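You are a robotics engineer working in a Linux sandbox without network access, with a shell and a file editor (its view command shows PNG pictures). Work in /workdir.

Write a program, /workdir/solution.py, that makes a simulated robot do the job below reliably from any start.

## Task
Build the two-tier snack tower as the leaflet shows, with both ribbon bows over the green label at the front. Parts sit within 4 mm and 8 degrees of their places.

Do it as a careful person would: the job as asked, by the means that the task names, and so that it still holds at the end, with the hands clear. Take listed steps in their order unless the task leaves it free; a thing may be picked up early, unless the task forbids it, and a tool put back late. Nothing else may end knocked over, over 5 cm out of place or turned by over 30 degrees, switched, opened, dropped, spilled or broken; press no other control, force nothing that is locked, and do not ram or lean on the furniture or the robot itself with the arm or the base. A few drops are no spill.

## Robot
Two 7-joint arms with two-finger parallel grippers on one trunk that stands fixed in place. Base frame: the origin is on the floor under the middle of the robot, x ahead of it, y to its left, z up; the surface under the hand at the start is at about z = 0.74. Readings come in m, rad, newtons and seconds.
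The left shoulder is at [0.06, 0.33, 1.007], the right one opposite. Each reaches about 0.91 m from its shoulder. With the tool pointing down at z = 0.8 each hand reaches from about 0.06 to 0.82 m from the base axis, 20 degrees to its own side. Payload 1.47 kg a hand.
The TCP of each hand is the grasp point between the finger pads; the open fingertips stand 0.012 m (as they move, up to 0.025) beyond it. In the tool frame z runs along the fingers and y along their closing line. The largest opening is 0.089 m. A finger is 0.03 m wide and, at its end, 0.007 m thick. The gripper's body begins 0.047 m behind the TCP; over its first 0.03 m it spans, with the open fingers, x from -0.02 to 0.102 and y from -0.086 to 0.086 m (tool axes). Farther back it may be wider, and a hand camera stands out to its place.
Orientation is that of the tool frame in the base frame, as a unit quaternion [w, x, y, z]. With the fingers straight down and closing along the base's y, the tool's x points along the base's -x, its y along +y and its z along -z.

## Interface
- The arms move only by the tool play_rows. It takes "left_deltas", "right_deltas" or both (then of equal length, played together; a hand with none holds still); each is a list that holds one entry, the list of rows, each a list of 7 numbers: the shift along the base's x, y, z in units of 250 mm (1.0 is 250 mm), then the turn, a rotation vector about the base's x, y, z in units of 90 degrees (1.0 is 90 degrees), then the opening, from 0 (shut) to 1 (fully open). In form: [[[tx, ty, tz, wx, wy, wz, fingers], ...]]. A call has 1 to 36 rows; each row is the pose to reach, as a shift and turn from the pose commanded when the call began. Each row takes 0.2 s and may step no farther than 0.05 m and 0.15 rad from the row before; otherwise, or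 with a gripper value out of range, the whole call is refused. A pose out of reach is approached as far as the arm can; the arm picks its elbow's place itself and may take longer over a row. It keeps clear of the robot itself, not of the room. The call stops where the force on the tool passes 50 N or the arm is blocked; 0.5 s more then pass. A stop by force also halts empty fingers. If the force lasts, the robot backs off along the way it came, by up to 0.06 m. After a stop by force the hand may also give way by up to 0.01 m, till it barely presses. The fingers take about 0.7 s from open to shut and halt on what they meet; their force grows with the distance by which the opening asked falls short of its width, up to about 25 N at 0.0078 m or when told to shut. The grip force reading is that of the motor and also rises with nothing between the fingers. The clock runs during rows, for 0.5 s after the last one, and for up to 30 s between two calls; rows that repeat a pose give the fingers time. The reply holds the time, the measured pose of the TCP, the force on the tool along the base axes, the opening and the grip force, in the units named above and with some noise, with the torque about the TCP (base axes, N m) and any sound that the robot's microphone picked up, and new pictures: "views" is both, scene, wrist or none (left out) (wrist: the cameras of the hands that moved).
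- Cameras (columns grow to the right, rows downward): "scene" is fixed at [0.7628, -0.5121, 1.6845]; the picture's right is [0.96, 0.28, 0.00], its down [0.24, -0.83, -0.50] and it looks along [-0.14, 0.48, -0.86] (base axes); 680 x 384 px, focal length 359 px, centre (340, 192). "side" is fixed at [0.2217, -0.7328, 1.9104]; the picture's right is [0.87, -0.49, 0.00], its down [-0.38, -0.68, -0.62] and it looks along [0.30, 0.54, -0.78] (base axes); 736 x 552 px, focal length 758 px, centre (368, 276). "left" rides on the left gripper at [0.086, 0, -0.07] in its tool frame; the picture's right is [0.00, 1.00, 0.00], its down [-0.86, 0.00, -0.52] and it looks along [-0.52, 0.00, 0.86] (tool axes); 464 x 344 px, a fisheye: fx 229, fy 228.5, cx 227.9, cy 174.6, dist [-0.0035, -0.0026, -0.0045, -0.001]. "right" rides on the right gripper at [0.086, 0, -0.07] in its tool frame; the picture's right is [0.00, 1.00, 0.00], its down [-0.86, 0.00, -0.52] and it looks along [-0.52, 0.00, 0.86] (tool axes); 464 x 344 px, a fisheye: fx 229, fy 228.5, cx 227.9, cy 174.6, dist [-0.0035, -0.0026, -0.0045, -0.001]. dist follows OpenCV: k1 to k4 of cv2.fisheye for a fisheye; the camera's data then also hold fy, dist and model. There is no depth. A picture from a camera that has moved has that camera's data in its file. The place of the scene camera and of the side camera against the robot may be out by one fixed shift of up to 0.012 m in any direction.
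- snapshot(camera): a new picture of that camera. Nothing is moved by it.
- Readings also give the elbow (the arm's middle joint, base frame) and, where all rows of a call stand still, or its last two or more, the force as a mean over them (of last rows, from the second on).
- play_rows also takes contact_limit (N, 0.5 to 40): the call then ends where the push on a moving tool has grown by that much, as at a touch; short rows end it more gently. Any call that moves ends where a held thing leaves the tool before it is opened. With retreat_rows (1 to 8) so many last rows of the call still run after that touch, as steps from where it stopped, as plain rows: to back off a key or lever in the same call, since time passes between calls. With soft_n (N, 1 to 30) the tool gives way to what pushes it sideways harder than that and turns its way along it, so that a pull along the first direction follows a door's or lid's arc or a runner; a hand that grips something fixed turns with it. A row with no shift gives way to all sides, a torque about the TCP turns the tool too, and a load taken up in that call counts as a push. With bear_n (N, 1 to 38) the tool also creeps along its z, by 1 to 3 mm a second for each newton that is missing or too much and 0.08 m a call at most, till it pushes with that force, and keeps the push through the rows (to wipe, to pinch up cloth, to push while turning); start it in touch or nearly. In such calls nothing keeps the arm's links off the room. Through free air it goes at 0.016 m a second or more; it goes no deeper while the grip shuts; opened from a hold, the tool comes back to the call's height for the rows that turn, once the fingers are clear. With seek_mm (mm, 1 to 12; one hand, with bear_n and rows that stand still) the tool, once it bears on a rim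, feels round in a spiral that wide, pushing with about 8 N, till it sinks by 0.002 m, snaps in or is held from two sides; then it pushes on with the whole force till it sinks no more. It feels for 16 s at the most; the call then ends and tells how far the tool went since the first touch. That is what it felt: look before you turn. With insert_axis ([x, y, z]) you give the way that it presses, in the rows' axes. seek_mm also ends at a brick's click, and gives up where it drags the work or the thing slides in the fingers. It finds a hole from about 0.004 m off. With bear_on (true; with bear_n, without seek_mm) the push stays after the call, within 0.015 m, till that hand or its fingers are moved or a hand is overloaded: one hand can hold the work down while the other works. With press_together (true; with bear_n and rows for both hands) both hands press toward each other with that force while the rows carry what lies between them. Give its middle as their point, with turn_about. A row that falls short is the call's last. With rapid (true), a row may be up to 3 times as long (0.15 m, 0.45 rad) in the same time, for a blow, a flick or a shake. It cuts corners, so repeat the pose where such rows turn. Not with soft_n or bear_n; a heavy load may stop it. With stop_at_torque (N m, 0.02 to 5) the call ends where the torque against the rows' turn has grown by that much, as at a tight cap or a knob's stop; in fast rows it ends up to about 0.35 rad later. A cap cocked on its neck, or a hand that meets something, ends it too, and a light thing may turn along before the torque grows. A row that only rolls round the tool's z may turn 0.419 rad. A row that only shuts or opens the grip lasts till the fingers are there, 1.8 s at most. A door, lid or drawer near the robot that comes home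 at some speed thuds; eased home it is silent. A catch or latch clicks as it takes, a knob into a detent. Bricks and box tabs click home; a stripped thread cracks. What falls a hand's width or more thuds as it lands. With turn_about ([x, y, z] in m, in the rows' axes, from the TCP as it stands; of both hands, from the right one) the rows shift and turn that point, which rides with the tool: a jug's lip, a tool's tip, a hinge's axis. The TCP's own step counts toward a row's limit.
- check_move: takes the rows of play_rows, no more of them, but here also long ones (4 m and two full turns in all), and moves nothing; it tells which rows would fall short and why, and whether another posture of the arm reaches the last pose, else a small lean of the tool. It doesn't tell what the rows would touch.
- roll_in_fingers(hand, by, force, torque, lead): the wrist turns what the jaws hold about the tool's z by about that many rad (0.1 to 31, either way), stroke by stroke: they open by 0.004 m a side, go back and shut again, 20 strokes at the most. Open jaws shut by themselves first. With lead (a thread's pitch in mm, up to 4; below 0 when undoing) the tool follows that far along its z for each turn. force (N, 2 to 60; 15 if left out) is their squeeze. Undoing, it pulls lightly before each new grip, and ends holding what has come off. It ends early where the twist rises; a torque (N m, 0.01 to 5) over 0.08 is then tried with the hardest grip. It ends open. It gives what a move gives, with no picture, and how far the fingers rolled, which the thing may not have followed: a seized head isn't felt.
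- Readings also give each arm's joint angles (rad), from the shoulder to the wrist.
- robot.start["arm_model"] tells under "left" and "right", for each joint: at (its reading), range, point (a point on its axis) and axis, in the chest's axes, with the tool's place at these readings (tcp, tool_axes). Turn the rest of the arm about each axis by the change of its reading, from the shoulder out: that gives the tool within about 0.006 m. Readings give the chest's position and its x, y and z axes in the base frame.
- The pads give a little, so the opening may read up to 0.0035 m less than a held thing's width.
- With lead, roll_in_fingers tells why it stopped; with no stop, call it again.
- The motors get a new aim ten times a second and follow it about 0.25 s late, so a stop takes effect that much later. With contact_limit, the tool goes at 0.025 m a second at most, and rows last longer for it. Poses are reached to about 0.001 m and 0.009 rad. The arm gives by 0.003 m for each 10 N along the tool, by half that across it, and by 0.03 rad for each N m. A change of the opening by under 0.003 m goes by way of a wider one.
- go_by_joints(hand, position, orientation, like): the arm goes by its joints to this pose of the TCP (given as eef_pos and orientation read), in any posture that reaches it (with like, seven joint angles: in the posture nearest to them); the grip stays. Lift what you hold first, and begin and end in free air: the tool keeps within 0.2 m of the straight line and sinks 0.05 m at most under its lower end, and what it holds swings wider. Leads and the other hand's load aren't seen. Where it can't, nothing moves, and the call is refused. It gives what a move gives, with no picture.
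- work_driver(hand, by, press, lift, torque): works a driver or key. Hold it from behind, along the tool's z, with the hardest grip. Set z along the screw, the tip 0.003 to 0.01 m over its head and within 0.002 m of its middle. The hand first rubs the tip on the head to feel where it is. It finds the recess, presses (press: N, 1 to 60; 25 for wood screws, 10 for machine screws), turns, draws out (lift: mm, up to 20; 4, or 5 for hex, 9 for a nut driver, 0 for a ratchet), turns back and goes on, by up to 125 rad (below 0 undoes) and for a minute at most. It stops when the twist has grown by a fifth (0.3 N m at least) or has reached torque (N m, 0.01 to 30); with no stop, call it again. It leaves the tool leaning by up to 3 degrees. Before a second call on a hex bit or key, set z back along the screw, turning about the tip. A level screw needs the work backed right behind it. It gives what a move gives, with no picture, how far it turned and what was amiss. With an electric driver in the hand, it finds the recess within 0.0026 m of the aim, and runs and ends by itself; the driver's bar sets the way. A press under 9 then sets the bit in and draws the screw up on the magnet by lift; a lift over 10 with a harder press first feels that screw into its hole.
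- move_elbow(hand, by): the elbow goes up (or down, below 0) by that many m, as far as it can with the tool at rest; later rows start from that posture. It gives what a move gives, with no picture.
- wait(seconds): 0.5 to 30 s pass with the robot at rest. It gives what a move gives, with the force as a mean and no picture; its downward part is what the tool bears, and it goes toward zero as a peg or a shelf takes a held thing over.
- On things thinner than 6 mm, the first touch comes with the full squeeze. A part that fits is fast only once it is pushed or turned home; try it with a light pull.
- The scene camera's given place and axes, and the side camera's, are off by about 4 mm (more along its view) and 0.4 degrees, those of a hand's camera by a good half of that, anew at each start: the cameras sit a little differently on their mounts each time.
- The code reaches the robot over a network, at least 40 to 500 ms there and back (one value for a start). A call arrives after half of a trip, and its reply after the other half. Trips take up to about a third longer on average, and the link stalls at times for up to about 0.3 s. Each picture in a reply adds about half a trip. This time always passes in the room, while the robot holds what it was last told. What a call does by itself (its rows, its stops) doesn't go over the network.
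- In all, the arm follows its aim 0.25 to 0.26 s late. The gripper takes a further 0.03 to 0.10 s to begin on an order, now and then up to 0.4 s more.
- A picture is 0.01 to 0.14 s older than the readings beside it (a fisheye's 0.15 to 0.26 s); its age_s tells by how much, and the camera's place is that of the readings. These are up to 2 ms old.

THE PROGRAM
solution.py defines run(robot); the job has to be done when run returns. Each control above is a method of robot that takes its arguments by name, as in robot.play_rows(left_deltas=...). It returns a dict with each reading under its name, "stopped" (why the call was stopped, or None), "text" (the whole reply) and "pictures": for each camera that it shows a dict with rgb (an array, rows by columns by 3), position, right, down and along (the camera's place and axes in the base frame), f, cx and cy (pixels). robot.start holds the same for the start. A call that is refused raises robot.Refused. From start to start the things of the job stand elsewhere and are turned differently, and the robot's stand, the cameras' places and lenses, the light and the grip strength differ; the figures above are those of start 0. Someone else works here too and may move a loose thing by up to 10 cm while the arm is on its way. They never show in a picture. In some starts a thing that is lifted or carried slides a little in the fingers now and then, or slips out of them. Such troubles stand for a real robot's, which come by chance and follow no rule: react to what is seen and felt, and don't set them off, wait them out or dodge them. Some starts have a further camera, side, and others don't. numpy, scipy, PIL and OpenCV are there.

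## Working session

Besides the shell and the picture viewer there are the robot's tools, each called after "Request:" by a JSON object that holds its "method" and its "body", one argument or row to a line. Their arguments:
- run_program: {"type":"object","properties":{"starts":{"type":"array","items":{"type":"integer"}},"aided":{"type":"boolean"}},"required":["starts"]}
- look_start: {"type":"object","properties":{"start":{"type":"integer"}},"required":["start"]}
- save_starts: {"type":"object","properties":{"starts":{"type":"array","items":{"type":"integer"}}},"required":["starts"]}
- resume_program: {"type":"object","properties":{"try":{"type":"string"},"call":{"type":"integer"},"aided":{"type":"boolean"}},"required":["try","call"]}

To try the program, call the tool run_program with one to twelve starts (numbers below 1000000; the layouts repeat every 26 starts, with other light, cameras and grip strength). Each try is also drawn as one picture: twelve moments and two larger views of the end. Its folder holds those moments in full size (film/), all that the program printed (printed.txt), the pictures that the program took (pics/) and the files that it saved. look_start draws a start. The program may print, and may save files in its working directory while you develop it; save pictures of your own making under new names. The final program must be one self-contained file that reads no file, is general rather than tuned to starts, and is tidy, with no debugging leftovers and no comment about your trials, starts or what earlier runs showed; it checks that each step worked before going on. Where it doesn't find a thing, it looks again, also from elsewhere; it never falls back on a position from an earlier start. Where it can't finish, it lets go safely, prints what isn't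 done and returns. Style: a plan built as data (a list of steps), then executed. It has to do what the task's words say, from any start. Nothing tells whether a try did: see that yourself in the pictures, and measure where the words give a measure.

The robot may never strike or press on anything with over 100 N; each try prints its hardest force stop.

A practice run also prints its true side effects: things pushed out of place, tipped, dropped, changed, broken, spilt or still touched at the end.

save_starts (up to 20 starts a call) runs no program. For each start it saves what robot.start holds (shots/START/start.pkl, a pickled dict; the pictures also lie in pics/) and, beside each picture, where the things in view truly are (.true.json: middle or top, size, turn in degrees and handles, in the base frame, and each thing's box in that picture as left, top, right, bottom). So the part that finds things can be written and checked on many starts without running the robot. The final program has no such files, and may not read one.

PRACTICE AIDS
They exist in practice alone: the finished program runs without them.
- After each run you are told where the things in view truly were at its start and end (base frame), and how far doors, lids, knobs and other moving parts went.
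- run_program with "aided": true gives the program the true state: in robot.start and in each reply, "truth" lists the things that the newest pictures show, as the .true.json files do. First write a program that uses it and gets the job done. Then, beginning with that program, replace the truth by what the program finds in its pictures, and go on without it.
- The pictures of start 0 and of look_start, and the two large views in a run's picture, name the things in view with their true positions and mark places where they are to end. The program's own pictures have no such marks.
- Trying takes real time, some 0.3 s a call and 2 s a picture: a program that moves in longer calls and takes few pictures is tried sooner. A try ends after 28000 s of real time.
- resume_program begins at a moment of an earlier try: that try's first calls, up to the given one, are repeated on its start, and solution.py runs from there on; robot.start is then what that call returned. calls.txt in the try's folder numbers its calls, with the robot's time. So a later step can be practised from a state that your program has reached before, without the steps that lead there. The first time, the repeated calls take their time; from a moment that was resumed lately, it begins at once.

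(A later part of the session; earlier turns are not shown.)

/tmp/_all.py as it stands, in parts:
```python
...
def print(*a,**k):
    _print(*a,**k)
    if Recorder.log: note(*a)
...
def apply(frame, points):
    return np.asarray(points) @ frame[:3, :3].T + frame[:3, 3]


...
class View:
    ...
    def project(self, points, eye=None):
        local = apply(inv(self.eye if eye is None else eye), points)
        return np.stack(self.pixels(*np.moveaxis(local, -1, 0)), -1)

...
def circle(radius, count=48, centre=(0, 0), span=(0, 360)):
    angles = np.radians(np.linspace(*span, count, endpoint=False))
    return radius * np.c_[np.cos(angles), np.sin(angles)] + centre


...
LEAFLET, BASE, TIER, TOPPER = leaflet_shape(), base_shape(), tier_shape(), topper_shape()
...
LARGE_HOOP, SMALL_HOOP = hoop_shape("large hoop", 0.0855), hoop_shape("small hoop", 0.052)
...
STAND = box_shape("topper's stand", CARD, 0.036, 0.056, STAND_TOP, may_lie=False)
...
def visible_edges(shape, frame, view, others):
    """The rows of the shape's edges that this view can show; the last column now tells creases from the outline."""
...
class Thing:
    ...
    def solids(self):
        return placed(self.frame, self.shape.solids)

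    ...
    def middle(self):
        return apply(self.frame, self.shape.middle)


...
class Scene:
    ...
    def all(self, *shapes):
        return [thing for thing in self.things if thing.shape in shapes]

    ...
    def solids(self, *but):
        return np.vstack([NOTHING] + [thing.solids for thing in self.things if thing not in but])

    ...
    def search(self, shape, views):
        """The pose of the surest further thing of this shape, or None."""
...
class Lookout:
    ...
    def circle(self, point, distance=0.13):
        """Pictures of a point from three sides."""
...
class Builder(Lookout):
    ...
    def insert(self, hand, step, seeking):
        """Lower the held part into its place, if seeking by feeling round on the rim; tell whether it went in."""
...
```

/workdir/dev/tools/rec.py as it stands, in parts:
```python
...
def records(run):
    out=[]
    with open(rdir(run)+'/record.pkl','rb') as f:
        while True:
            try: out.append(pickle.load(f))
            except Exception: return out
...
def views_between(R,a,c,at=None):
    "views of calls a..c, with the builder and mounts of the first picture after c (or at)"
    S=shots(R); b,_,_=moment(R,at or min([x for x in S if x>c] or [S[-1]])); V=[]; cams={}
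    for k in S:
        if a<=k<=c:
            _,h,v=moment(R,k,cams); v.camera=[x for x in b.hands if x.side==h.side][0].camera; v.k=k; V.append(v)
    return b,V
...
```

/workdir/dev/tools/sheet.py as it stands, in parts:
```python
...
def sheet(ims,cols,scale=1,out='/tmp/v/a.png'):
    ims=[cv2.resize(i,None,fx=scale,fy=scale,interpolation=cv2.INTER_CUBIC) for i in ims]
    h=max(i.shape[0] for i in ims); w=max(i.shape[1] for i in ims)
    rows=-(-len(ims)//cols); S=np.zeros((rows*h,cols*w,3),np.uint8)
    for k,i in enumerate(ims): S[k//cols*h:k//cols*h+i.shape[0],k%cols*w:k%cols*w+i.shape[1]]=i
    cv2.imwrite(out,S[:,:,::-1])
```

```bash
cd /workdir/dev; cat p4_shapes.py | sed -n 1,210p; cat tools/rec.py
```

```text
# ---------------------------------------------------------------- the parts' shapes

TABLE, MAT_TOP = 0.740, 0.749
MAT_SIZE = np.array([0.32, 0.84])
BASE_TOP, BASE_POCKET_DEPTH, BASE_POCKET_RING = 0.032, 0.018, 0.066
TIER_TOP, TIER_POCKET_DEPTH, TIER_POCKET_RING, TIER_SOCKET_DEPTH, POST_TOP = 0.032, 0.014, 0.036, 0.010, 0.100
PIN_LENGTH, STAND_TOP = 0.028, 0.036
ROUNDING = 0.00022


def circle(radius, count=48, centre=(0, 0), span=(0, 360)):
    angles = np.radians(np.linspace(*span, count, endpoint=False))
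    return radius * np.c_[np.cos(angles), np.sin(angles)] + centre


def oblong(x, y, frame=pose()):
    return apply(frame, np.array([(-x, -y, 0), (x, -y, 0), (x, y, 0), (-x, y, 0)]) / 2)[:, :2]


def level(points, height):
    return np.c_[points, np.full(len(points), height)]


def pieces(outline, pitch):
    """Middles and lengths (as vectors) of short pieces along a closed outline."""
    middles, vectors = [], []
    for a, b in zip(outline, np.roll(outline, -1, 0)):
        count = max(1, round(np.linalg.norm(b - a) / pitch))
        middles += [a + (b - a) * (k + 0.5) / count for k in range(count)]
        vectors += [(b - a) / count] * count
    return np.array(middles), np.array(vectors)


def rim(outline, height, side=1, walled=True):
    """Edge points as rows: place, direction, normals of the two faces, and whether they meet sharply."""
    middles, vectors = pieces(outline, max(0.004, np.ptp(outline, axis=0).max() / 30))
    along = unit(level(vectors, 0))
    face = np.tile(side * Z, (len(along), 1))
    return np.c_[level(middles, height), along, face, np.cross(along, Z) if walled else face, np.ones(len(along))]


def uprights(outline, bottom, top, pitch=0.005):
    after = np.cross(unit(level(np.roll(outline, -1, 0) - outline, 0)), Z)
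    before = np.roll(after, 1, 0)
    sharp = (after * before).sum(1) < 0.5
    count = max(1, round((top - bottom) / pitch))
    return np.vstack([np.c_[level(outline, z), np.tile(Z, (len(outline), 1)), before, after, sharp]
                      for z in bottom + (np.arange(count) + 0.5) * (top - bottom) / count])


def prism_edges(outline, bottom, top):
    return np.vstack([rim(outline, top), rim(outline, bottom, -1), uprights(outline, bottom, top)])


def cap(outline, height, pitch, side=1, holes=()):
    """Patches of a level face as rows: place, and normal times area."""
    low, size = outline.min(0), np.ptp(outline, axis=0)
    counts = np.maximum(1, np.round(size / pitch)).astype(int)
    points = low + (np.indices(counts).reshape(2, -1).T + 0.5) * size / counts
    inside = [[cv2.pointPolygonTest(loop.astype(np.float32), point.tolist(), False) > 0 for point in points]
              for loop in (outline, *holes)]
    points = points[np.array(inside[0]) & ~np.any(inside[1:], 0)]
    return np.c_[level(points, height), np.tile(side * Z * np.prod(size / counts), (len(points), 1))]


def wall(outline, bottom, top, pitch):
    middles, vectors = pieces(outline, pitch)
    count = max(1, round((top - bottom) / pitch))
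    step = (top - bottom) / count
    return np.vstack([np.c_[level(middles, bottom + (k + 0.5) * step), np.cross(level(vectors, 0), Z) * step]
                      for k in range(count)])


def prism_patches(outline, bottom, top, pitch):
    return np.vstack([cap(outline, top, pitch), cap(outline, bottom, pitch, -1), wall(outline, bottom, top, pitch)])


def moved(frame, rows):
    """Edge or patch rows in another frame."""
    out = rows.copy()
    for k in range(0, rows.shape[1] - 2, 3):
        out[:, k:k + 3] = rows[:, k:k + 3] @ frame[:3, :3].T
    out[:, :3] += frame[:3, 3]
    return out


@dataclass(eq=False)
class Shape:
    """A kind of thing. Its frame has the origin in the middle of its foot, z up and its front toward -x.

    `rests` are the poses in which it can stay on a level floor, and `gilt` the golden solids of a white thing.
    """
    name: str
    colours: tuple
    edges: np.ndarray
    patches: np.ndarray
    solids: list
    rests: list = field(default_factory=lambda: [pose()])
    size: tuple = None
    symmetries: list = field(default_factory=lambda: [pose()])
    gilt: list = None

    def __post_init__(self):
        self.middle = (self.edges[:, :3].min(0) + self.edges[:, :3].max(0)) / 2
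        self.radius = np.linalg.norm(self.edges[:, :3] - self.middle, axis=1).max()


def box_shape(name, colour, thick, wide, tall, may_lie=True):
    outline = oblong(thick, wide)
    lying = [shift(z=thick / 2) @ turn(Y, 90), shift(z=wide / 2) @ turn(X, 90)][:may_lie * (1 + (thick != wide))]
    ends = [pose(), shift(z=tall) @ turn(X, 180)][:1 + (thick == wide)]
    edges = prism_edges(oblong(thick - 2 * ROUNDING, wide - 2 * ROUNDING), ROUNDING, tall - ROUNDING)
    return Shape(name, (colour,), edges, prism_patches(outline, 0, tall, wide / 4),
                 [solid(shift(z=tall / 2), (thick / 2, wide / 2, tall / 2))],
                 [pose()] + [rest @ shift(z=-tall / 2) for rest in lying], (thick, wide, tall),
                 [end @ turn(Z, angle) for end in ends for angle in range(0, 360, 90 if thick == wide else 180)])


def pocket(ring, degrees, height):
    """The frame of a pocket, so many degrees round from the front."""
    return turn(Z, degrees) @ shift(-ring, 0, height)


def band(inner, outer, bottom, top):
    """A ring, as a list of solids."""
    half = (outer - inner) / 2, outer * np.pi / 24, (top - bottom) / 2
    return [solid(pocket((inner + outer) / 2, angle, (bottom + top) / 2), half) for angle in range(0, 360, 15)]


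def base_shape():
    holes = [oblong(0.024, 0.040, pocket(BASE_POCKET_RING, a, 0)) for a in range(0, 360, 45)] + [oblong(0.042, 0.042)]
    white = circle(0.0895, 96)
    edges = [rim(hole, BASE_TOP, walled=False) for hole in holes] + [rim(white, BASE_TOP)]
    return Shape("base", (WHITE, YELLOW, PAPER), np.vstack(edges), cap(white, BASE_TOP, 0.009, holes=holes),
                 [drum(0.108, 0, 0.012), drum(0.0895, 0, BASE_TOP)], gilt=band(0.0895, 0.108, 0, 0.012))


def label_shape():
    patches = np.array([np.r_[pocket(0.0895, angle, height)[:3, 3], -1.6e-5 * turn(Z, angle)[:3, 0]]
                        for angle in np.arange(-15, 16, 2.5) for height in (0.018, 0.022, 0.026)])
    return Shape("label", (GREEN,), patches, patches, [])


def tier_shape():
    holes = [oblong(0.018, 0.034, pocket(TIER_POCKET_RING, a, 0)) for a in range(0, 360, 90)]
    white, gold, post = circle(0.058, 64), circle(0.066, 64), circle(0.013, 32)
    edges = [rim(hole, TIER_TOP, walled=False) for hole in holes] + [rim(white, TIER_TOP), rim(post, POST_TOP)]
    edges += [uprights(post, TIER_TOP + 0.01, POST_TOP), rim(circle(0.0035, 12), POST_TOP, walled=False)]
    edges += [rim(loop, z, -1, walled=False) for loop, z in ((gold, 0.010), (circle(0.048), 0), (oblong(0.0415, 0.0415), 0))]
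    patches = [cap(white, TIER_TOP, 0.007, holes=holes + [post]), cap(gold, 0.010, 0.012, -1),
               wall(white[::2], 0.014, TIER_TOP, 0.012), wall(post[::4], TIER_TOP, POST_TOP, 0.012)]
    toppled = [shift(z=0.0665) @ turn(Y, 124) @ turn(Z, roll) for roll in range(0, 90, 30)]
    solids = [drum(0.048, 0, 0.010), drum(0.066, 0.010, 0.014), drum(0.058, 0.010, TIER_TOP), drum(0.013, TIER_TOP, POST_TOP)]
    return Shape("upper tier", (WHITE, YELLOW, PAPER), np.vstack(edges), np.vstack(patches), solids, [pose(), *toppled],
                 symmetries=[turn(Z, angle) for angle in range(0, 360, 90)], gilt=band(0.058, 0.066, 0.010, 0.014) + solids[-1:])


def hoop_shape(name, radius):
    tall, thick = 0.026, 0.003
    outer, inner = circle(radius, 72), circle(radius - thick, 72)[::-1]
    knot = oblong(0.018, 0.014, shift(-radius - 0.009))
    edges = np.vstack([prism_edges(outer, 0, tall), prism_edges(inner, 0, tall), rim(knot, 0.024)])
    crown = np.c_[level(circle(radius - thick / 2, 36), tall), np.tile(Z * thick * radius * np.pi / 18, (36, 1))]
    patches = np.vstack([wall(outer[::2], 0, tall, 0.012), wall(inner[::2], 0, tall, 0.012), crown,
                         prism_patches(knot, 0.002, 0.024, 0.007)])
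    bow = block((-radius - 0.017, -radius), (-0.029, 0.029), (0.002, 0.024))
    return Shape(name, (RED,), edges, patches, band(radius - thick, radius, 0, tall) + [bow], size=(2 * radius, 2 * radius, tall))


def topper_shape():
    centre, half = np.array([0, 0.040]), 0.006
    hollow = centre + 0.0053 * np.array([math.cos(math.radians(126)), math.sin(math.radians(126))])
    crescent = np.vstack([circle(0.0258, 26, centre, (173, 440)), circle(0.0227, 24, hollow, (419, 174))])
    neck, pin = circle(0.007, 16), circle(0.00275, 16)
    upright = pose(axes=np.array([Y, Z, X]).T)
    across = uprights(crescent, -half, half, 0.002)
    blade = [rim(crescent, half), rim(crescent, -half, -1), across[np.linalg.norm(across[:, :2] - centre, axis=1) > 0.025]]
    edges = np.vstack([moved(upright, np.vstack(blade)), uprights(neck, 0, 0.012), rim(neck, 0, -1),
                       uprights(pin, 0.004 - PIN_LENGTH, -0.002, 0.003), rim(circle(0.001, 12), -PIN_LENGTH, -1)])
    patches = np.vstack([moved(upright, cap(crescent, side * half, 0.003, side)) for side in (1, -1)]
                        + [moved(upright, wall(crescent[::2], -half, half, 0.007)), wall(neck[::2], 0, 0.014, 0.005),
                           wall(pin[::4], -PIN_LENGTH, 0, 0.005)])
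    solids = [solid(shift(z=centre[1]) @ upright, (0, 0, half), disc=0.0258),
              drum(0.007, 0, 0.014), drum(0.00275, -PIN_LENGTH, 0)]
    rests = [shift(z=STAND_TOP)] + [shift(z=0.0068) @ turn(Y, a) @ shift(z=-0.02) for a in (90, -90)]
    return Shape("crescent topper", (YELLOW,), edges, patches, solids, rests)


def leaflet_shape():
    slope = shift(-0.005, 0, 0.005) @ turn(Y, -60) @ shift(0.153)
    sheet = oblong(0.306, 0.42)
    return Shape("leaflet", (PAPER, WHITE, CARD, BROWN, YELLOW, GREEN, RED), moved(slope, rim(sheet, 0, walled=False)),
                 moved(slope, cap(sheet, 0, 0.025)),
                 [solid(slope @ shift(z=-0.002), (0.153, 0.21, 0.002)), block((0.02, 0.17), (-0.21, 0.21), (0, 0.004)),
                  block((0.135, 0.17), (-0.21, 0.21), (0, 0.25))])


MAT = Shape("mat", (BLUE,), rim(oblong(*MAT_SIZE), MAT_TOP - TABLE), cap(oblong(*MAT_SIZE), MAT_TOP - TABLE, 0.025), [])
LEAFLET, BASE, TIER, TOPPER = leaflet_shape(), base_shape(), tier_shape(), topper_shape()
LABEL = label_shape()
LARGE_HOOP, SMALL_HOOP = hoop_shape("large hoop", 0.0855), hoop_shape("small hoop", 0.052)
COLUMN = box_shape("card column", CARD, 0.040, 0.040, 0.094)
GREEN_PACK = box_shape("green pack", GREEN, 0.022, 0.038, 0.092)
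BROWN_PACK = box_shape("brown pack", BROWN, 0.022, 0.038, 0.092)
TOFFEE = box_shape("toffee bar", YELLOW, 0.016, 0.032, 0.070)
STAND = box_shape("topper's stand", CARD, 0.036, 0.056, STAND_TOP, may_lie=False)
SNACKS, HOOPS = (GREEN_PACK, BROWN_PACK, TOFFEE), (LARGE_HOOP, SMALL_HOOP)
BOXES = (COLUMN, *SNACKS)


import sys; sys.path.insert(0,'/workdir/dev')
from env import *
import env
def rdir(run): return glob.glob(f'/workdir/runs/{run}*')[0] if not os.path.isdir(f'/workdir/runs/{run}') else f'/workdir/runs/{run}'
def records(run):
    out=[]
    with open(rdir(run)+'/record.pkl','rb') as f:
        while True:
            try: out.append(pickle.load(f))
            except Exception: return out
def decode(r):
    r=dict(r)
    if r.get('pictures'): r['pictures']={k:{**p,'rgb':cv2.imdecode(p['rgb'],1)} for k,p in r['pictures'].items()}
    return r
class Stop(BaseException): pass
class Replay:
    class Refused(Exception): pass
    def __init__(s,R,until=10**9): s.R=R; s.k=0; s.until=until; s.start=decode(R[0][2])
    def __getattr__(s,name):
        def call(**a):
            s.k+=1
            if s.k>=len(s.R) or s.k>s.until or s.R[s.k][0]!=name: raise Stop(f'{s.k} {name}')
            r=s.R[s.k][2]
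            if 'refused' in r: raise s.Refused(r['refused'])
            return decode(r)
        return call
def moment(R,k,cams=None):
    "builder with the state at call k, its hand and view"
    r=decode(R[k][2]); st=r['_state']; Recorder.count=k
    class Rb: start={**decode(R[0][2]),**r}
    b=Builder(Rb); b.scene.mat=st['mat']; b.scene.things=[Thing(SHAPES[n],f,PLAN[i+1] if i else None) for n,f,i in st['things']]
    for h in b.hands:
        m,held=st['hands'][h.side]; h.camera.mount=m; h.held=held and Thing(SHAPES[held[0]],held[1]); h.opening=h.width
    side=[x for x in r['pictures'] if x in('left','right')][0]; h=[x for x in b.hands if x.side==side][0]
    if cams is not None: h.camera.mat,h.camera.wood=cams.get(side,(h.camera.mat,h.camera.wood))
    v=View(r['pictures'][side],h.camera,[*placed(h.tool,HOUSING[:2]+fingers(h.width)),*b.other(h).solids()[0]])
    if cams is not None: cams[side]=(h.camera.mat,h.camera.wood)
    return b,h,v
def shots(R): return [k for k,x in enumerate(R) if '_state' in x[2] and set(x[2]['pictures'])&{'left','right'}]
def views_between(R,a,c,at=None):
    "views of calls a..c, with the builder and mounts of the first picture after c (or at)"
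    S=shots(R); b,_,_=moment(R,at or min([x for x in S if x>c] or [S[-1]])); V=[]; cams={}
    for k in S:
        if a<=k<=c:
            _,h,v=moment(R,k,cams); v.camera=[x for x in b.hands if x.side==h.side][0].camera; v.k=k; V.append(v)
    return b,V
def overlay(b,h,v,k=2):
    items=[(t.shape,t.frame) for t in b.scene.things]+([(h.held.shape,h.tool@h.held.frame)] if h.held else [])
    im=cv2.resize(v.image,None,fx=k,fy=k,interpolation=cv2.INTER_CUBIC)
    for i,(sh,f) in enumerate(items):
        oth=np.vstack([np.zeros((0,17))]+[placed(g,s2.solids) for j,(s2,g) in enumerate(items) if j!=i])
        e=visible_edges(sh,f,v,oth)
        if len(e):
            for q in (v.project(apply(f,e[:,:3]))+.5)*k-.5: cv2.circle(im,tuple((q*4).round().astype(int).tolist()),4,(255,0,255),-1,cv2.LINE_AA,2)
    return im
def show(run,ks,k=1.5,labels=True,cols=2):
    R=records(run); S=shots(R); ims=[]
    for c in ks:
        c=max(x for x in S if x<=c); b,h,v=moment(R,c); im=overlay(b,h,v,k); cv2.putText(im,str(c),(5,20),0,.7,(255,255,255),2); ims.append(im)
        if labels: ims.append(cv2.resize(PAL[v.labels],None,fx=k,fy=k,interpolation=cv2.INTER_NEAREST))
    sheet(ims,cols)
if __name__=='__main__':
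    if sys.argv[1]=='redo':
        R=records(sys.argv[2]); os.chdir(rdir(sys.argv[2]))
        try: run(Replay(R))
        except Stop as e: print('stop',e)
    else: show(sys.argv[1],[int(a) for a in sys.argv[2:] if a!='-n'],labels='-n' not in sys.argv)
```

```bash
cd /workdir/dev; cat p7_hand.py; cat p6_scene.py
```

```text
# ---------------------------------------------------------------- moving a hand

HIGHEST_WAY = 1.3

# The robot halts an arm that comes about this near to the other one.
ARMS_APART = 0.045


class Link:
    """The robot with its newest readings."""

    def __init__(self, robot):
        self.robot, self.state = robot, robot.start

    def call(self, control, **arguments):
        try:
            self.state = getattr(self.robot, control)(**arguments)
        except self.robot.Refused as refusal:
            note("refused", refusal)  #dbg
            raise Blocked(f"the robot refused a move ({refusal})") from refusal
        return self.state


def between(start, end, parts):
    """The poses at these parts of the straight way from one pose to another."""
    spin = Rotation.from_matrix(end[:3, :3] @ start[:3, :3].T).as_rotvec()
    return [pose(start[:3, 3] + part * (end[:3, 3] - start[:3, 3]), Rotation.from_rotvec(part * spin).as_matrix() @ start[:3, :3])
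            for part in parts]


def line(stops, step):
    """Poses at most a step apart along straight lines through the stops, without the first."""
    out = []
    for start, end in zip(stops, stops[1:]):
        distance, angle = apart(start, end)
        count = max(1, math.ceil(distance / step), math.ceil(angle / 7.5))
        out += between(start, end, np.arange(1, count + 1) / count)
    return out


class Hand:
    """One arm with its gripper and camera.

    `held` is the thing in the fingers, with its pose in the tool's frame. `shunned` are poses that
    the arm did not get to.
    """

    def __init__(self, link, side):
        self.link, self.side = link, side
        self.arm, self.camera = Arm(link.state, side), Camera()
        self.aim, self.opening, self.held, self.shunned = self.tool, FULL_OPENING, None, []
        self.home = pose(self.arm.shoulder + (0.21, 0, 0.02)) @ POINTING_DOWN
        self.parked = self.bulk(self.arm.solve(self.home)[0], 0.005)

    def read(self, name):
        return np.array(self.link.state[f"{self.side}_{name}"])

    @property
    def tool(self):
        return pose(self.read("eef_pos"), Rotation.from_quat(np.roll(self.read("orientation"), -1)).as_matrix())

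    @property
    def joints(self):
        return self.read("joint angles")

    @property
    def width(self):
        return float(self.read("gripper_width"))

    @property
    def load(self):
        return self.held.solids if self.held else NOTHING

    def solids(self, joints=None):
        """Links, gripper and load at joint angles (n, 7), or as they stand."""
        tools, links = self.arm.forward(self.joints[None] if joints is None else joints)
        return np.concatenate([links, placed(tools, [*HOUSING, *fingers(self.width), *self.load])], 1)

    def bulk(self, joints, spare):
        """What the other arm keeps off, if it leaves some room to spare."""
        return grown(np.vstack([self.solids(joints)[0], self.arm.foot]), ARMS_APART - spare)

    def shuns(self, tools, nearness):
        """For each tool pose, how many of the poses near it the arm did not get to."""
        return sum((np.abs((tools - target)[:, :3] * [1, 1, 1, 3]).max((1, 2)) < nearness for target in self.shunned),
                   np.zeros(len(tools)))

    def check_hold(self):
        if self.held and self.width < 0.006:
            name, self.held = self.held.shape.name, None
            raise Trouble(f"the {name} slipped out of the fingers")

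    def glide(self, *targets, opening=None, step=0.03, rest=0, **options):
        """Go along straight lines through the targets; tell whether the last one was reached."""
        self.opening = self.opening if opening is None else float(np.clip(opening, 0, FULL_OPENING))
        poses = line([self.aim, *(targets or [self.aim])], step)
        poses += poses[-1:] * rest
        for first in range(0, len(poses), 36):
            rows = [np.r_[(frame[:3, 3] - self.aim[:3, 3]) / 0.25,
                          Rotation.from_matrix(frame[:3, :3] @ self.aim[:3, :3].T).as_rotvec() / (np.pi / 2),
                          self.opening / FULL_OPENING].tolist() for frame in poses[first:first + 36]]
            reply = self.link.call("play_rows", **{f"{self.side}_deltas": [rows]}, **options)
            if not self.arrive(poses[first:first + 36][-1], reply):
                return False
        return True

    def arrive(self, target, reply):
        reached = not reply["stopped"] and apart(self.tool, target)[0] < 0.007
        if not reached: note("short", self.side, (self.tool - target)[:3, 3], str(reply["stopped"])[:90], self.read("force"))  #dbg
        if not reached and not reply["stopped"]:
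            self.shunned.append(target)
        way = (target - self.aim)[:3, 3]
        part = np.clip((self.tool - self.aim)[:3, 3] @ way / (way @ way + 1e-12), 0, 1)
        (stop,) = between(self.aim, target, [1 if reached else part])
        distance, angle = apart(stop, self.tool)
        self.aim = stop if reached or (distance < 0.003 and angle < 2) else self.tool
        self.check_hold()
        return reached

    def bear(self, shifts, **options):
        """Keep a light downward push through some shifts of the tool."""
        rows = [[*(shift / 0.25).tolist(), 0, 0, 0, self.opening / FULL_OPENING] for shift in shifts]
        self.link.call("play_rows", **{f"{self.side}_deltas": [rows]}, bear_n=5, insert_axis=[0, 0, -1], **options)
        note("bear", self.link.state["text"][:330].replace("\n", " ").split("clock")[0][:70], str(self.link.state["stopped"])[30:90], self.read("force"))  #dbg
        self.aim = self.tool
        self.check_hold()

    def seek(self):
        """Bear down on a rim and feel round for the way in."""
        self.bear(np.zeros((5, 3)), seek_mm=4)

    def rub(self, move):
        """Bear down while moving along."""
        self.bear(np.outer(np.linspace(-0.2, 1, 30).clip(0), move))

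    def legs(self, start, goal):
        """Postures that part a move by the joints so that the tool does not bulge and a load does not swing far."""
        postures = np.linspace(start, goal, 11)
        tools = self.arm.forward(postures)[0]
        straight = np.array(between(tools[0], tools[-1], np.linspace(0, 1, 11)))
        if (np.linalg.norm((tools - straight)[:, :3, 3], axis=1).max() > 0.15
                or tools[:, 2, 3].min() < straight[:, 2, 3].min() - 0.04
                or (self.held and np.linalg.norm((tools - straight)[:, 2, :3], axis=1).max() > 0.2)):
            return self.legs(start, postures[5]) + self.legs(postures[5], goal)
        return [goal]

    def creep(self, target, joints):
        """Follow a move by the joints in short rows, for as long as the elbow keeps to it; tell whether that was to the end."""
        postures = np.linspace(self.joints, joints, 2 + int(np.abs(joints - self.joints).max() / 0.25))[1:]
        for tool, posture in zip([*self.arm.forward(postures)[0][:-1], target], postures):
            if not self.glide(tool, rest=1) or np.linalg.norm(np.diff(self.solids([posture, self.joints])[:, 1, :3], axis=0)) > 0.07:
                self.shunned.append(target)
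                return False
        return True

    def swing(self, target, joints):
        """Go to a pose by the joints, or by rows where that is refused; tell whether the posture came out as asked."""
        postures = self.legs(self.joints, joints)
        for tool, posture in zip([*self.arm.forward(postures)[0][:-1], target], postures):
            orientation = np.roll(Rotation.from_matrix(tool[:3, :3]).as_quat(), 1)
            try:
                reached = self.arrive(tool, self.link.call(
                    "go_by_joints", hand=self.side, position=tool[:3, 3].tolist(),
                    orientation=orientation.tolist(), like=posture.tolist()))
            except Blocked:
                reached = self.creep(tool, posture)
                note("by rows", reached, self.joints, posture)  #dbg
            if np.abs(self.joints - posture).max() > 0.4: note("posture", self.joints, posture)  #dbg
            if not reached or np.abs(self.joints - posture).max() > 0.7:
                return False
        return True

    def effort(self, start, goal):
        """The cost of a move by the joints. With a load, it is high near the wrist's singularity."""
        joints = np.linspace(start, goal, 30)
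        joints = joints[np.abs(joints[:, 5]) < 0.8]
        awkward = self.held and len(joints) and self.arm.agility(joints).min() < 0.03
        return np.abs(goal - start).max() + 0.5 + 4 * bool(awkward)

    def gaps(self, joints, obstacles):
        """For postures (n, 7): the room to the obstacles, and that between the arm's far half and its own foot."""
        solids = self.solids(joints)
        return np.c_[clearance(solids, obstacles), clearance(solids[:, 2:], [self.arm.foot])]

    def way_is_clear(self, start, goal, obstacles):
        gaps = self.gaps(np.linspace(start, goal, 3 + int(np.abs(goal - start).max() / 0.06)), obstacles)
        return (gaps >= np.minimum(0.015, gaps[[0, -1]].min(0) - 0.002)).all()

    def vias(self, target, joints, obstacles):
        """Postures to go by: over the middle of the way, near home, above both ends and with the wrist untwisted."""
        here = self.aim[:3, 3]
        middle = pose(np.r_[(here + target[:3, 3])[:2] / 2 * [0.8, 1], max(here[2], target[2, 3], 1.0) + 0.06])
        solved, more = [self.arm.solve([middle @ POINTING_DOWN, shift(0.12, 0, 0.08) @ self.home])], []
        for frame, posture in ((self.aim, self.joints), (target, joints)):
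            inward = unit(self.arm.shoulder - frame[:3, 3]) * [0.08, 0.08, 0]
            solved.append(self.arm.solve([pose(0.06 * Z) @ frame, pose(inward + 0.07 * Z) @ frame], posture))
            more.append(posture - [0, 0.3, 0, 0, 0, 0, 0])
            if self.held and posture[5] < 0.2:
                more.append(more[-1] * [1, 1, 1, 1, 0, 1, 0.5])
        postures = np.array(more + [posture for found in solved for posture, cost in zip(*found) if np.isfinite(cost)])
        tools = self.arm.forward(postures)[0]
        free = self.gaps(postures, obstacles).min(1) > 0.008
        return postures[free & (tools[:, 2, 3] < HIGHEST_WAY) & (self.shuns(tools, 0.03) == 0)]

    def way(self, target, joints, obstacles):
        """The poses and postures along the easiest free way to a pose; none if there is no such way."""
        postures = np.array([self.joints, joints, *self.vias(target, joints, obstacles)])
        stops = [self.aim, target, *self.arm.forward(postures[2:])[0]]
        routes = [list(zip((0, *via), (*via, 1)))
                  for count in range(4) for via in itertools.permutations(range(2, len(stops)), count)]
        effort = functools.cache(lambda a, b: self.effort(postures[a], postures[b]))
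        clear = functools.cache(lambda a, b: self.way_is_clear(postures[a], postures[b], obstacles))
        routes.sort(key=lambda legs: sum(effort(*leg) for leg in legs))
        legs = next((legs for legs in routes if all(clear(*leg) for leg in legs)), [])
        return [(stops[end], postures[end]) for _, end in legs]

    def travel(self, target, joints, obstacles):
        """Go to a pose through free air, if possible in the given posture."""
        if np.abs(joints - self.joints).max() < 0.03 and apart(self.aim, target)[0] < 0.001:
            return
        for _ in range(3):
            way = self.way(target, joints, obstacles)
            if all(self.swing(tool, posture) for tool, posture in way):
                break
        if np.abs(self.aim - target).max() > 0.002:
            self.shunned.append(target)
            raise Blocked(f"the {self.side} arm found no free way")

    def bearing(self, point):
        return math.degrees(math.atan2(*(point - self.arm.shoulder)[1::-1]))

    def look(self, *robot):
        """Stand still for a moment and take a picture; `robot` are further solids of the robot that it may show."""
        self.glide(views="wrist")
        gripper = placed(self.tool, HOUSING[:2] + fingers(self.width))
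        return View(self.link.state["pictures"][self.side], self.camera, [*gripper, *robot])


# ---------------------------------------------------------------- what stands where

STOCK = {BASE: 1, TIER: 1, LARGE_HOOP: 1, SMALL_HOOP: 1, GREEN_PACK: 4, BROWN_PACK: 4, TOFFEE: 4, TOPPER: 1, COLUMN: 1}
TABLE_SPAN = np.array([(-0.41, 0.365), (-0.76, 0.67)])
NOTHING = np.zeros((0, 17))

# How high above the table a fallen thing lies on these parts of the tower.
LEDGES = {BASE: BASE_TOP, COLUMN: 0.106, TIER: 0.130, TOFFEE: 0.186}


class Trouble(Exception):
    """A step went wrong in a way that a fresh look may put right."""


class Blocked(Trouble):
    """An arm did not get to where it was sent."""


@dataclass(eq=False)
class Thing:
    """A thing on the table. Once it is in its place, `step` is the step that put it there."""
    shape: Shape
    frame: np.ndarray
    step: object = None

    @property
    def solids(self):
        return placed(self.frame, self.shape.solids)

    @property
    def middle(self):
        return apply(self.frame, self.shape.middle)


def spun(frame, angles):
    return np.array([frame @ turn(Z, angle) for angle in angles])


def fits(shape, frame, place, slack=1.0):
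    """Whether a part sits in its place as closely as the task asks, with a little to spare."""
    distance, angle = apart(frame @ pose(shape.middle), place @ pose(shape.middle))
    return distance < 0.0037 * slack and angle < 7 * slack


def lettering(shape, frame, views):
    """Above zero where the lettered half of a pack's faces is the upper one in its frame."""
    thick, wide, tall = shape.size
    across, along = np.meshgrid(np.array([-0.36, -0.3, -0.24, 0.24, 0.3, 0.36]) * wide, np.linspace(0.04, 0.96, 46) * tall)
    vote = 0.0
    for view in views:
        sight = apply(inv(frame), view.eye[:3, 3]) - shape.middle
        face = np.dstack([np.full(across.shape, np.sign(sight[0]) * thick / 2), across, along])
        columns, rows = np.moveaxis(view.project(apply(frame, face)), -1, 0)
        shown = np.isin(sample(view.labels, columns, rows, UNSEEN, cv2.INTER_NEAREST), shape.colours)
        if shown.mean() > 0.9 and abs(unit(sight)[0]) > 0.3:
            red = np.log(sample(view.image, columns, rows)[..., 0] + 10.0).mean(1)
            ink = np.abs(red - ndimage.gaussian_filter1d(red, 3, mode="nearest"))
            vote += (ink[25:-2].sum() - ink[2:-25].sum()) * abs(sight[0]) / np.linalg.norm(sight) ** 3
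    return vote


class Scene:
    """The mat and the things on the table, as the pictures have shown them."""

    def __init__(self, plan):
        self.plan, self.mat = plan, None
        self.things, self.carried = [], []
        self.rng = np.random.default_rng(0)

    def all(self, *shapes):
        return [thing for thing in self.things if thing.shape in shapes]

    def one(self, shape):
        if not self.all(shape):
            raise Trouble(f"the {shape.name} is not in sight")
        return self.all(shape)[0]

    def loose(self, *shapes):
        return [thing for thing in self.all(*shapes) if thing.step is None]

    def missing(self):
        return [shape for shape, count in STOCK.items() if len(self.all(shape)) + self.carried.count(shape) < count]

    def solids(self, *but):
        return np.vstack([NOTHING] + [thing.solids for thing in self.things if thing not in but])

    def room(self):
        """Table, mat and the two walls."""
        (near, far), (right, left) = TABLE_SPAN
        return placed(self.mat, [block((near, far), (right, left), (-0.1, 0)),
                                 block(*np.outer(MAT_SIZE / 2 + 0.003, (-1, 1)), (-0.05, MAT_TOP - TABLE)),
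                                 block((far, far + 0.2), (-1, 1), (0, 1.5)), block((-1, 1), (left, left + 0.2), (0, 1.5))])

    def inside_mat(self, points):
        """How far points lie inside the mat's edge."""
        return (MAT_SIZE / 2 - np.abs(apply(inv(self.mat), points)[..., :2])).min(-1)

    def ground(self, points):
        return np.where(self.inside_mat(points) > 0, MAT_TOP, TABLE)

    def on_table(self, points):
        local = apply(inv(self.mat), points)[..., :2]
        return ((local > TABLE_SPAN[:, 0]) & (local < TABLE_SPAN[:, 1])).all(-1)

    def on_tower(self, point):
        return any(np.linalg.norm((point - base.middle)[:2]) < BASE.radius for base in self.all(BASE))

    def tower(self):
        return [thing for thing in self.things if thing.step or thing.shape is BASE]

    def seated(self, shape):
        return next((thing for thing in self.all(shape) if thing.step), None)

    def move_tower(self, part, frame):
        """Move the whole tower so that one of its parts has this frame."""
        change = frame @ inv(part.frame)
        for thing in self.tower():
            thing.frame = change @ thing.frame

    def open_steps(self):
        return [step for step in self.plan if step.host and not any(thing.step is step for thing in self.things)]

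    def place(self, step):
        """The pose that a step's part is to have; None while what bears it is not in its own place."""
        hosts = [thing for thing in self.all(step.host) if thing.step or thing.shape is BASE]
        return hosts[0].frame @ step.offset if hosts else None

    def recognise(self):
        """Mark the loose things that sit in a step's place."""
        for step in self.plan:
            if step in self.open_steps() and (place := self.place(step)) is not None:
                for thing, symmetry in itertools.product(self.loose(step.shape), step.shape.symmetries):
                    if fits(step.shape, thing.frame @ symmetry, place):
                        thing.frame, thing.step = thing.frame @ symmetry, step
                        break

    def find_mat(self, views):
        maps = [evidence(view.labels, MAT.colours) for view in views]
        frames = np.array([shift(x, y, TABLE) for x in np.arange(0.35, 0.9, 0.02) for y in np.arange(-0.4, 0.4, 0.02)])
        frame = frames[coverage(MAT.patches, frames, views, maps)[0].argmax()]
        self.mat = climb(MAT, frame, views, maps, (0.02, 0.02, 0, 0, 0, 0), self.rng)[0]

    def find_leaflet(self, views):
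        starts = [self.mat @ shift(x, y) for x in (0.18, 0.21) for y in np.arange(-0.12, 0.13, 0.03)]
        best = max((fit(LEAFLET, start, views, (0.01, 0.01, 0, 0, 0, 0.03), reach=12) for start in starts),
                   key=lambda result: result.support)
        note("leaflet", (inv(self.mat) @ best.frame)[:3, 3], heading(best.frame), best.support)  #dbg
        self.things = [Thing(LEAFLET, best.frame)] + [thing for thing in self.things if thing.shape is not LEAFLET]

    def maps(self, shape, views, known=()):
        """The evidence for a shape in each view, without that which other things or known solids account for."""
        rivals = list(known)
        for thing in self.things:
            if set(thing.shape.colours) & set(shape.colours):
                gilt = shape.colours == (YELLOW,) and thing.frame[2, 2] > 0.9 and thing.shape.gilt
                rivals += list(placed(thing.frame, gilt or thing.shape.solids))
        out = [evidence(view.labels, shape.colours) for view in views]
        return [np.where(view.outline(rivals, 2), np.minimum(weights, 0) * 0.3, weights) for view, weights in zip(views, out)]

    def at_rest(self, shape, frame):
        """The level pose on the table that the frame is close to, if there is one."""
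        middle = apply(frame, shape.middle)
        for rest in shape.rests:
            up = rest[2, :3] * (np.sign(frame[2, :3] @ rest[2, :3]) if shape in BOXES else 1)
            slant = np.cross(frame[:3, :3] @ up, Z)
            height = self.ground(middle) + apply(rest, shape.middle)[2]
            if frame[2, :3] @ up > math.cos(math.radians(9)) and abs(middle[2] - height) < 0.0065:
                spin = unit(slant) * math.asin(np.linalg.norm(slant))
                return nudged(frame, shape.middle, np.r_[0, 0, height - middle[2], spin])[0]
        return None

    def refine(self, shape, frame, views, others):
        """Fit the edges: level on the table where that suits them, else freely."""
        free = fit(shape, frame, views, FREE_SPREAD, others)
        rest = self.at_rest(shape, frame)
        rest = self.at_rest(shape, free.frame) if rest is None else rest
        if rest is None or shape is TOPPER:
            return free
        rested = fit(shape, rest, views, LEVEL_SPREAD, others)
        return rested if rested.support > 0.75 * free.support - 0.05 else free

    def resting(self, shape, views, maps):
        """Rough poses, with their scores, at which the shape rests on the table or on the tower."""
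        found, others = [], np.vstack([self.solids(*self.all(STAND)), self.room()[2:]])
        towers = self.all(BASE)
        ledges = {LEDGES[thing.shape] for thing in self.tower() if thing.shape in LEDGES}
        for rest, height in itertools.product(shape.rests, (0, *sorted(ledges))):
            frames = guesses(shape, shift(z=height) @ rest, views, maps, self.ground, 4000, self.rng)
            middles = frames[:, :3, :3] @ shape.middle + frames[:, :3, 3]
            frames = frames[np.linalg.norm((middles - towers[0].middle)[:, :2], axis=1) < 0.12 if height else self.on_table(middles)]
            frames = frames[np.argsort(-coverage(shape.patches, frames, views, maps)[0])[:60]]
            frames = frames[clearance(placed(frames, shape.solids), others) > -0.014]
            for _ in range(2):
                if len(frames):
                    found.append(climb(shape, frames[0], views, maps, (0.008, 0.008, 0, 0, 0, 0.5), self.rng))
                    frames = frames[np.abs(frames - frames[0]).max((1, 2)) > 0.3]
        return found

    def leaning(self, shape, views, maps):
        """Rough poses, with their scores, at which the shape may have come to a halt in any attitude."""
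        frames, others = tumbled(shape, views, maps, 6000, self.rng), np.vstack([self.solids(), self.room()])
        frames = frames[np.argsort(-coverage(shape.patches, frames, views, maps)[0])[:200]]
        frames = frames[clearance(placed(frames, shape.solids), others) > -0.025][:8]
        found = [climb(shape, frame, views, maps, (0.01, 0.01, 0.01, 0.25, 0.25, 0.25), self.rng, 12) for frame in frames]
        return [pair for pair in found if -0.014 < clearance(placed([pair[0]], shape.solids), others)[0] < 0.008]

    def find_bow(self, shape, frame, views):
        """A hoop's pose, right side up and spun so that its knot covers the most colour outside of its band."""
        frame = frame if frame[2, 2] > 0 else frame @ shift(z=shape.size[2]) @ turn(X, 180)
        frame = fit(shape, frame, views, FREE_SPREAD, self.solids()).frame
        frames, maps = spun(frame, range(0, 360, 2)), self.maps(shape, views, placed(frame, shape.solids[:-1]))
        knot = shape.patches[np.hypot(*shape.patches[:, :2].T) > shape.size[0] / 2 + 0.002]
        return frames[coverage(knot, frames, views, maps)[0].argmax()]

    def starts(self, shape, found, views, maps):
        """Poses to fit from: the best of some rough ones, and what their colours alone cannot tell from those."""
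        found.sort(key=lambda pair: -pair[1])
        frames = [frame for frame, score in found if score > max(0.3 * found[0][1], 30)][:6]
        if not frames:
            return []
        if shape in HOOPS:
            return spun(self.find_bow(shape, frames[0], views), range(-15, 16, 5))
        if shape in (BASE, TIER):
            attitudes = {round(frame[2, 2]): frame for frame, _ in found[::-1]}
            return [max((fit(shape, start, views, 2 * np.array(LEVEL_SPREAD), self.solids(), 10)
                         for start in spun(frame, range(0, 90, 15))), key=lambda result: result.support).frame
                    for frame in attitudes.values()]
        tilted = frames[:2] + [frames[0] @ turn(Z, 180)] * (shape is TOPPER)
        spread = (0.006, 0.006, 0.008, 0.25, 0.25, 0.2)
        return frames + [climb(shape, frame, views, maps, spread, self.rng, 10)[0] for frame in tilted]

    def search(self, shape, views):
        """The pose of the surest further thing of this shape, or None."""
        maps, found = self.maps(shape, views), []
        steps = [step for step in self.open_steps() if step.shape is shape]
        places = [self.place(step) for step in steps + [step.makeshift for step in steps] if step]
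        results = [fit(shape, place, views, SEATED_SPREAD, self.solids()) for place in places if place is not None]
        for guess in (self.resting, self.leaning)[:1 + (shape is not BASE)]:
            starts = self.starts(shape, guess(shape, views, maps), views, maps)
            for result in results + [self.refine(shape, start, views, self.solids()) for start in starts]:
                (score,), (area,) = coverage(shape.patches, result.frame, views, maps)
                if score > max(150, 0.5 * area) and result.support > max(0.3, 1.1 - score / area):
                    found.append((score / area + result.support + 0.15 * math.log(score), result))
            best = max(found, key=lambda pair: pair[0])[1] if found else None
            if best: note("search", shape.name, guess.__name__, apply(best.frame, shape.middle), best.frame[2, 2], round(max(w for w, _ in found), 2), round(best.support, 2))  #dbg
            if best and (best.support > 0.7 or not self.on_tower(apply(best.frame, shape.middle))):
                break
        return best and best.frame

    def complete(self, views):
        """Add the missing things that the views show."""
        for shape in self.missing():
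            while shape in self.missing() and (frame := self.search(shape, views)) is not None:
                self.things.append(Thing(shape, frame))
                self.orient(self.things[-1], views)
                self.recognise()

    def orient(self, thing, views):
        """Settle a new thing's front or top, and the stand that an upright topper must be in."""
        if thing.shape is BASE:
            sides = spun(thing.frame, range(0, 360, 90))
            maps = [(view.labels == GREEN) - 1.0 * np.isin(view.labels, (PAPER, WHITE)) for view in views]
            thing.frame = sides[coverage(LABEL.patches, sides, views, maps)[0].argmax()]
        elif thing.shape is TOPPER and thing.frame[2, 2] > 0.9 and thing.frame[2, 3] < MAT_TOP + 0.05:
            foot = pose(np.r_[thing.frame[:2, 3], self.ground(thing.frame[:3, 3])]) @ turn(Z, heading(thing.frame))
            self.things = [other for other in self.things if other.shape is not STAND] + [Thing(STAND, foot)]
        elif thing.shape in SNACKS and lettering(thing.shape, thing.frame, views) < (-1.5 if thing.frame[2, 2] > 0.9 else 0):
            note("flip", thing.shape.name, thing.middle, lettering(thing.shape, thing.frame, views))  #dbg
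            thing.frame = thing.frame @ shift(z=thing.shape.size[2]) @ turn(X, 180)

    def review(self, views, others):
        """The loose things and unbound snacks of which the views show neither colour nor edges where they were."""
        gone, bound = [], [hoop.step.host for hoop in self.all(*HOOPS) if hoop.step]
        for thing in [thing for thing in self.all(*STOCK)
                      if not thing.step or (thing.shape in SNACKS and thing.step.host not in bound)]:
            hiding = np.vstack([self.solids(thing), others])
            right, wrong = presence(thing.shape, thing.frame, views, hiding)
            allowed = max(450, 3 * right) if thing.step else max(120, 0.4 * right)
            if wrong > allowed and not (thing.shape is BASE and BASE in bound):
                result = fit(thing.shape, thing.frame, views, SEATED_SPREAD, hiding)
                if result.support < 0.52:
                    note("gone", thing.shape.name, thing.middle, round(right), round(wrong), result.support, result.count)  #dbg
                    gone.append(thing)
        return gone

    def follow(self, views, others):
        """Fit the tower anew by its top tier; tell whether the views bear it out or show too little to say."""
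        top = self.seated(TIER) or self.one(BASE)
        hiding = np.vstack([self.solids(top), others])
        result = fit(top.shape, top.frame, views, np.array(SEATED_SPREAD if top.step else LEVEL_SPREAD) / 2, hiding)
        if result.support < 0.75:
            rival = fit(top.shape, top.frame, views, 2 * np.array(LEVEL_SPREAD), hiding, reach=14)
            result = rival if rival.support > result.support + 0.2 else result
        note("follow", top.shape.name, (result.frame - top.frame)[:3, 3] * 1e3, apart(result.frame, top.frame)[1], result.support, result.count)  #dbg
        if result.support > 0.7 and result.count > 20:
            self.move_tower(top, result.frame)
        return result.support > 0.45 or result.count <= 20

    def find_tower(self, views):
        """Look for a base that has been moved. Its load goes with it."""
        base, tower, things = self.one(BASE), self.tower(), self.things
        self.things = [thing for thing in things if thing not in tower]
        frame, self.things = self.search(BASE, views), things
        if frame is not None:
            alike = spun(frame, range(0, 360, 45 if tower[1:] else 90))
            self.move_tower(base, min(alike, key=lambda turned: apart(turned, base.frame)[1]))

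    def update(self, views):
        """Forget the things that have left their places, follow the tower and look for all that is missing."""
        gone = self.review(views, NOTHING)
        self.things = [thing for thing in self.things if thing not in gone or thing.shape is BASE]
        if self.all(BASE) and (self.one(BASE) in gone or not self.follow(views, NOTHING)):
            self.find_tower(views)
        self.complete(views)
        self.recognise()
```

```bash
cd /workdir/dev; cat > /tmp/t121.py <<'E'
import sys; sys.path.insert(0,'/workdir/dev/tools')
from rec import *
R=records('024_start121')
b,V=views_between(R,467,473)
for t in b.scene.things:
    if t.shape in (BASE,TOPPER,STAND,LEAFLET,LARGE_HOOP): print(t.shape.name,t.middle.round(3),t.frame[:3,:3].round(2).tolist())
f=b.scene.search(TOPPER,V)
print(f.round(3))
ims=[]
for v in V:
    im=cv2.resize(v.image,None,fx=1.5,fy=1.5,interpolation=cv2.INTER_CUBIC)
    e=visible_edges(TOPPER,f,v,b.scene.solids(*b.scene.all(TOPPER)))
    if len(e):
        for q in (v.project(apply(f,e[:,:3]))+.5)*1.5-.5: cv2.circle(im,tuple((q*4).round().astype(int).tolist()),3,(255,0,255),-1,cv2.LINE_AA,2)
    ims.append(im)
sheet(ims,2)
E
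python3 /tmp/t121.py 2>&1 | tail -20 | cut -c1-200
```

```text
leaflet [0.916 0.04  0.878] [[1.0, -0.0, 0.0], [0.0, 1.0, 0.0], [0.0, 0.0, 1.0]]
base [0.644 0.04  0.781] [[1.0, 0.02, 0.0], [-0.02, 1.0, -0.0], [-0.0, 0.0, 1.0]]
topper's stand [ 0.784 -0.303  0.767] [[1.0, -0.01, 0.0], [0.01, 1.0, 0.0], [0.0, 0.0, 1.0]]
large hoop [0.636 0.042 0.794] [[1.0, 0.01, 0.0], [-0.01, 1.0, -0.01], [-0.0, 0.01, 1.0]]
[473] search crescent topper resting [ 0.7019 -0.0498  0.767 ] 0.329 2.24 0.61
[[ 0.375  0.603  0.705  0.689]
 [-0.724 -0.285  0.629 -0.061]
 [ 0.58  -0.745  0.329  0.761]
 [ 0.     0.     0.     1.   ]]
```

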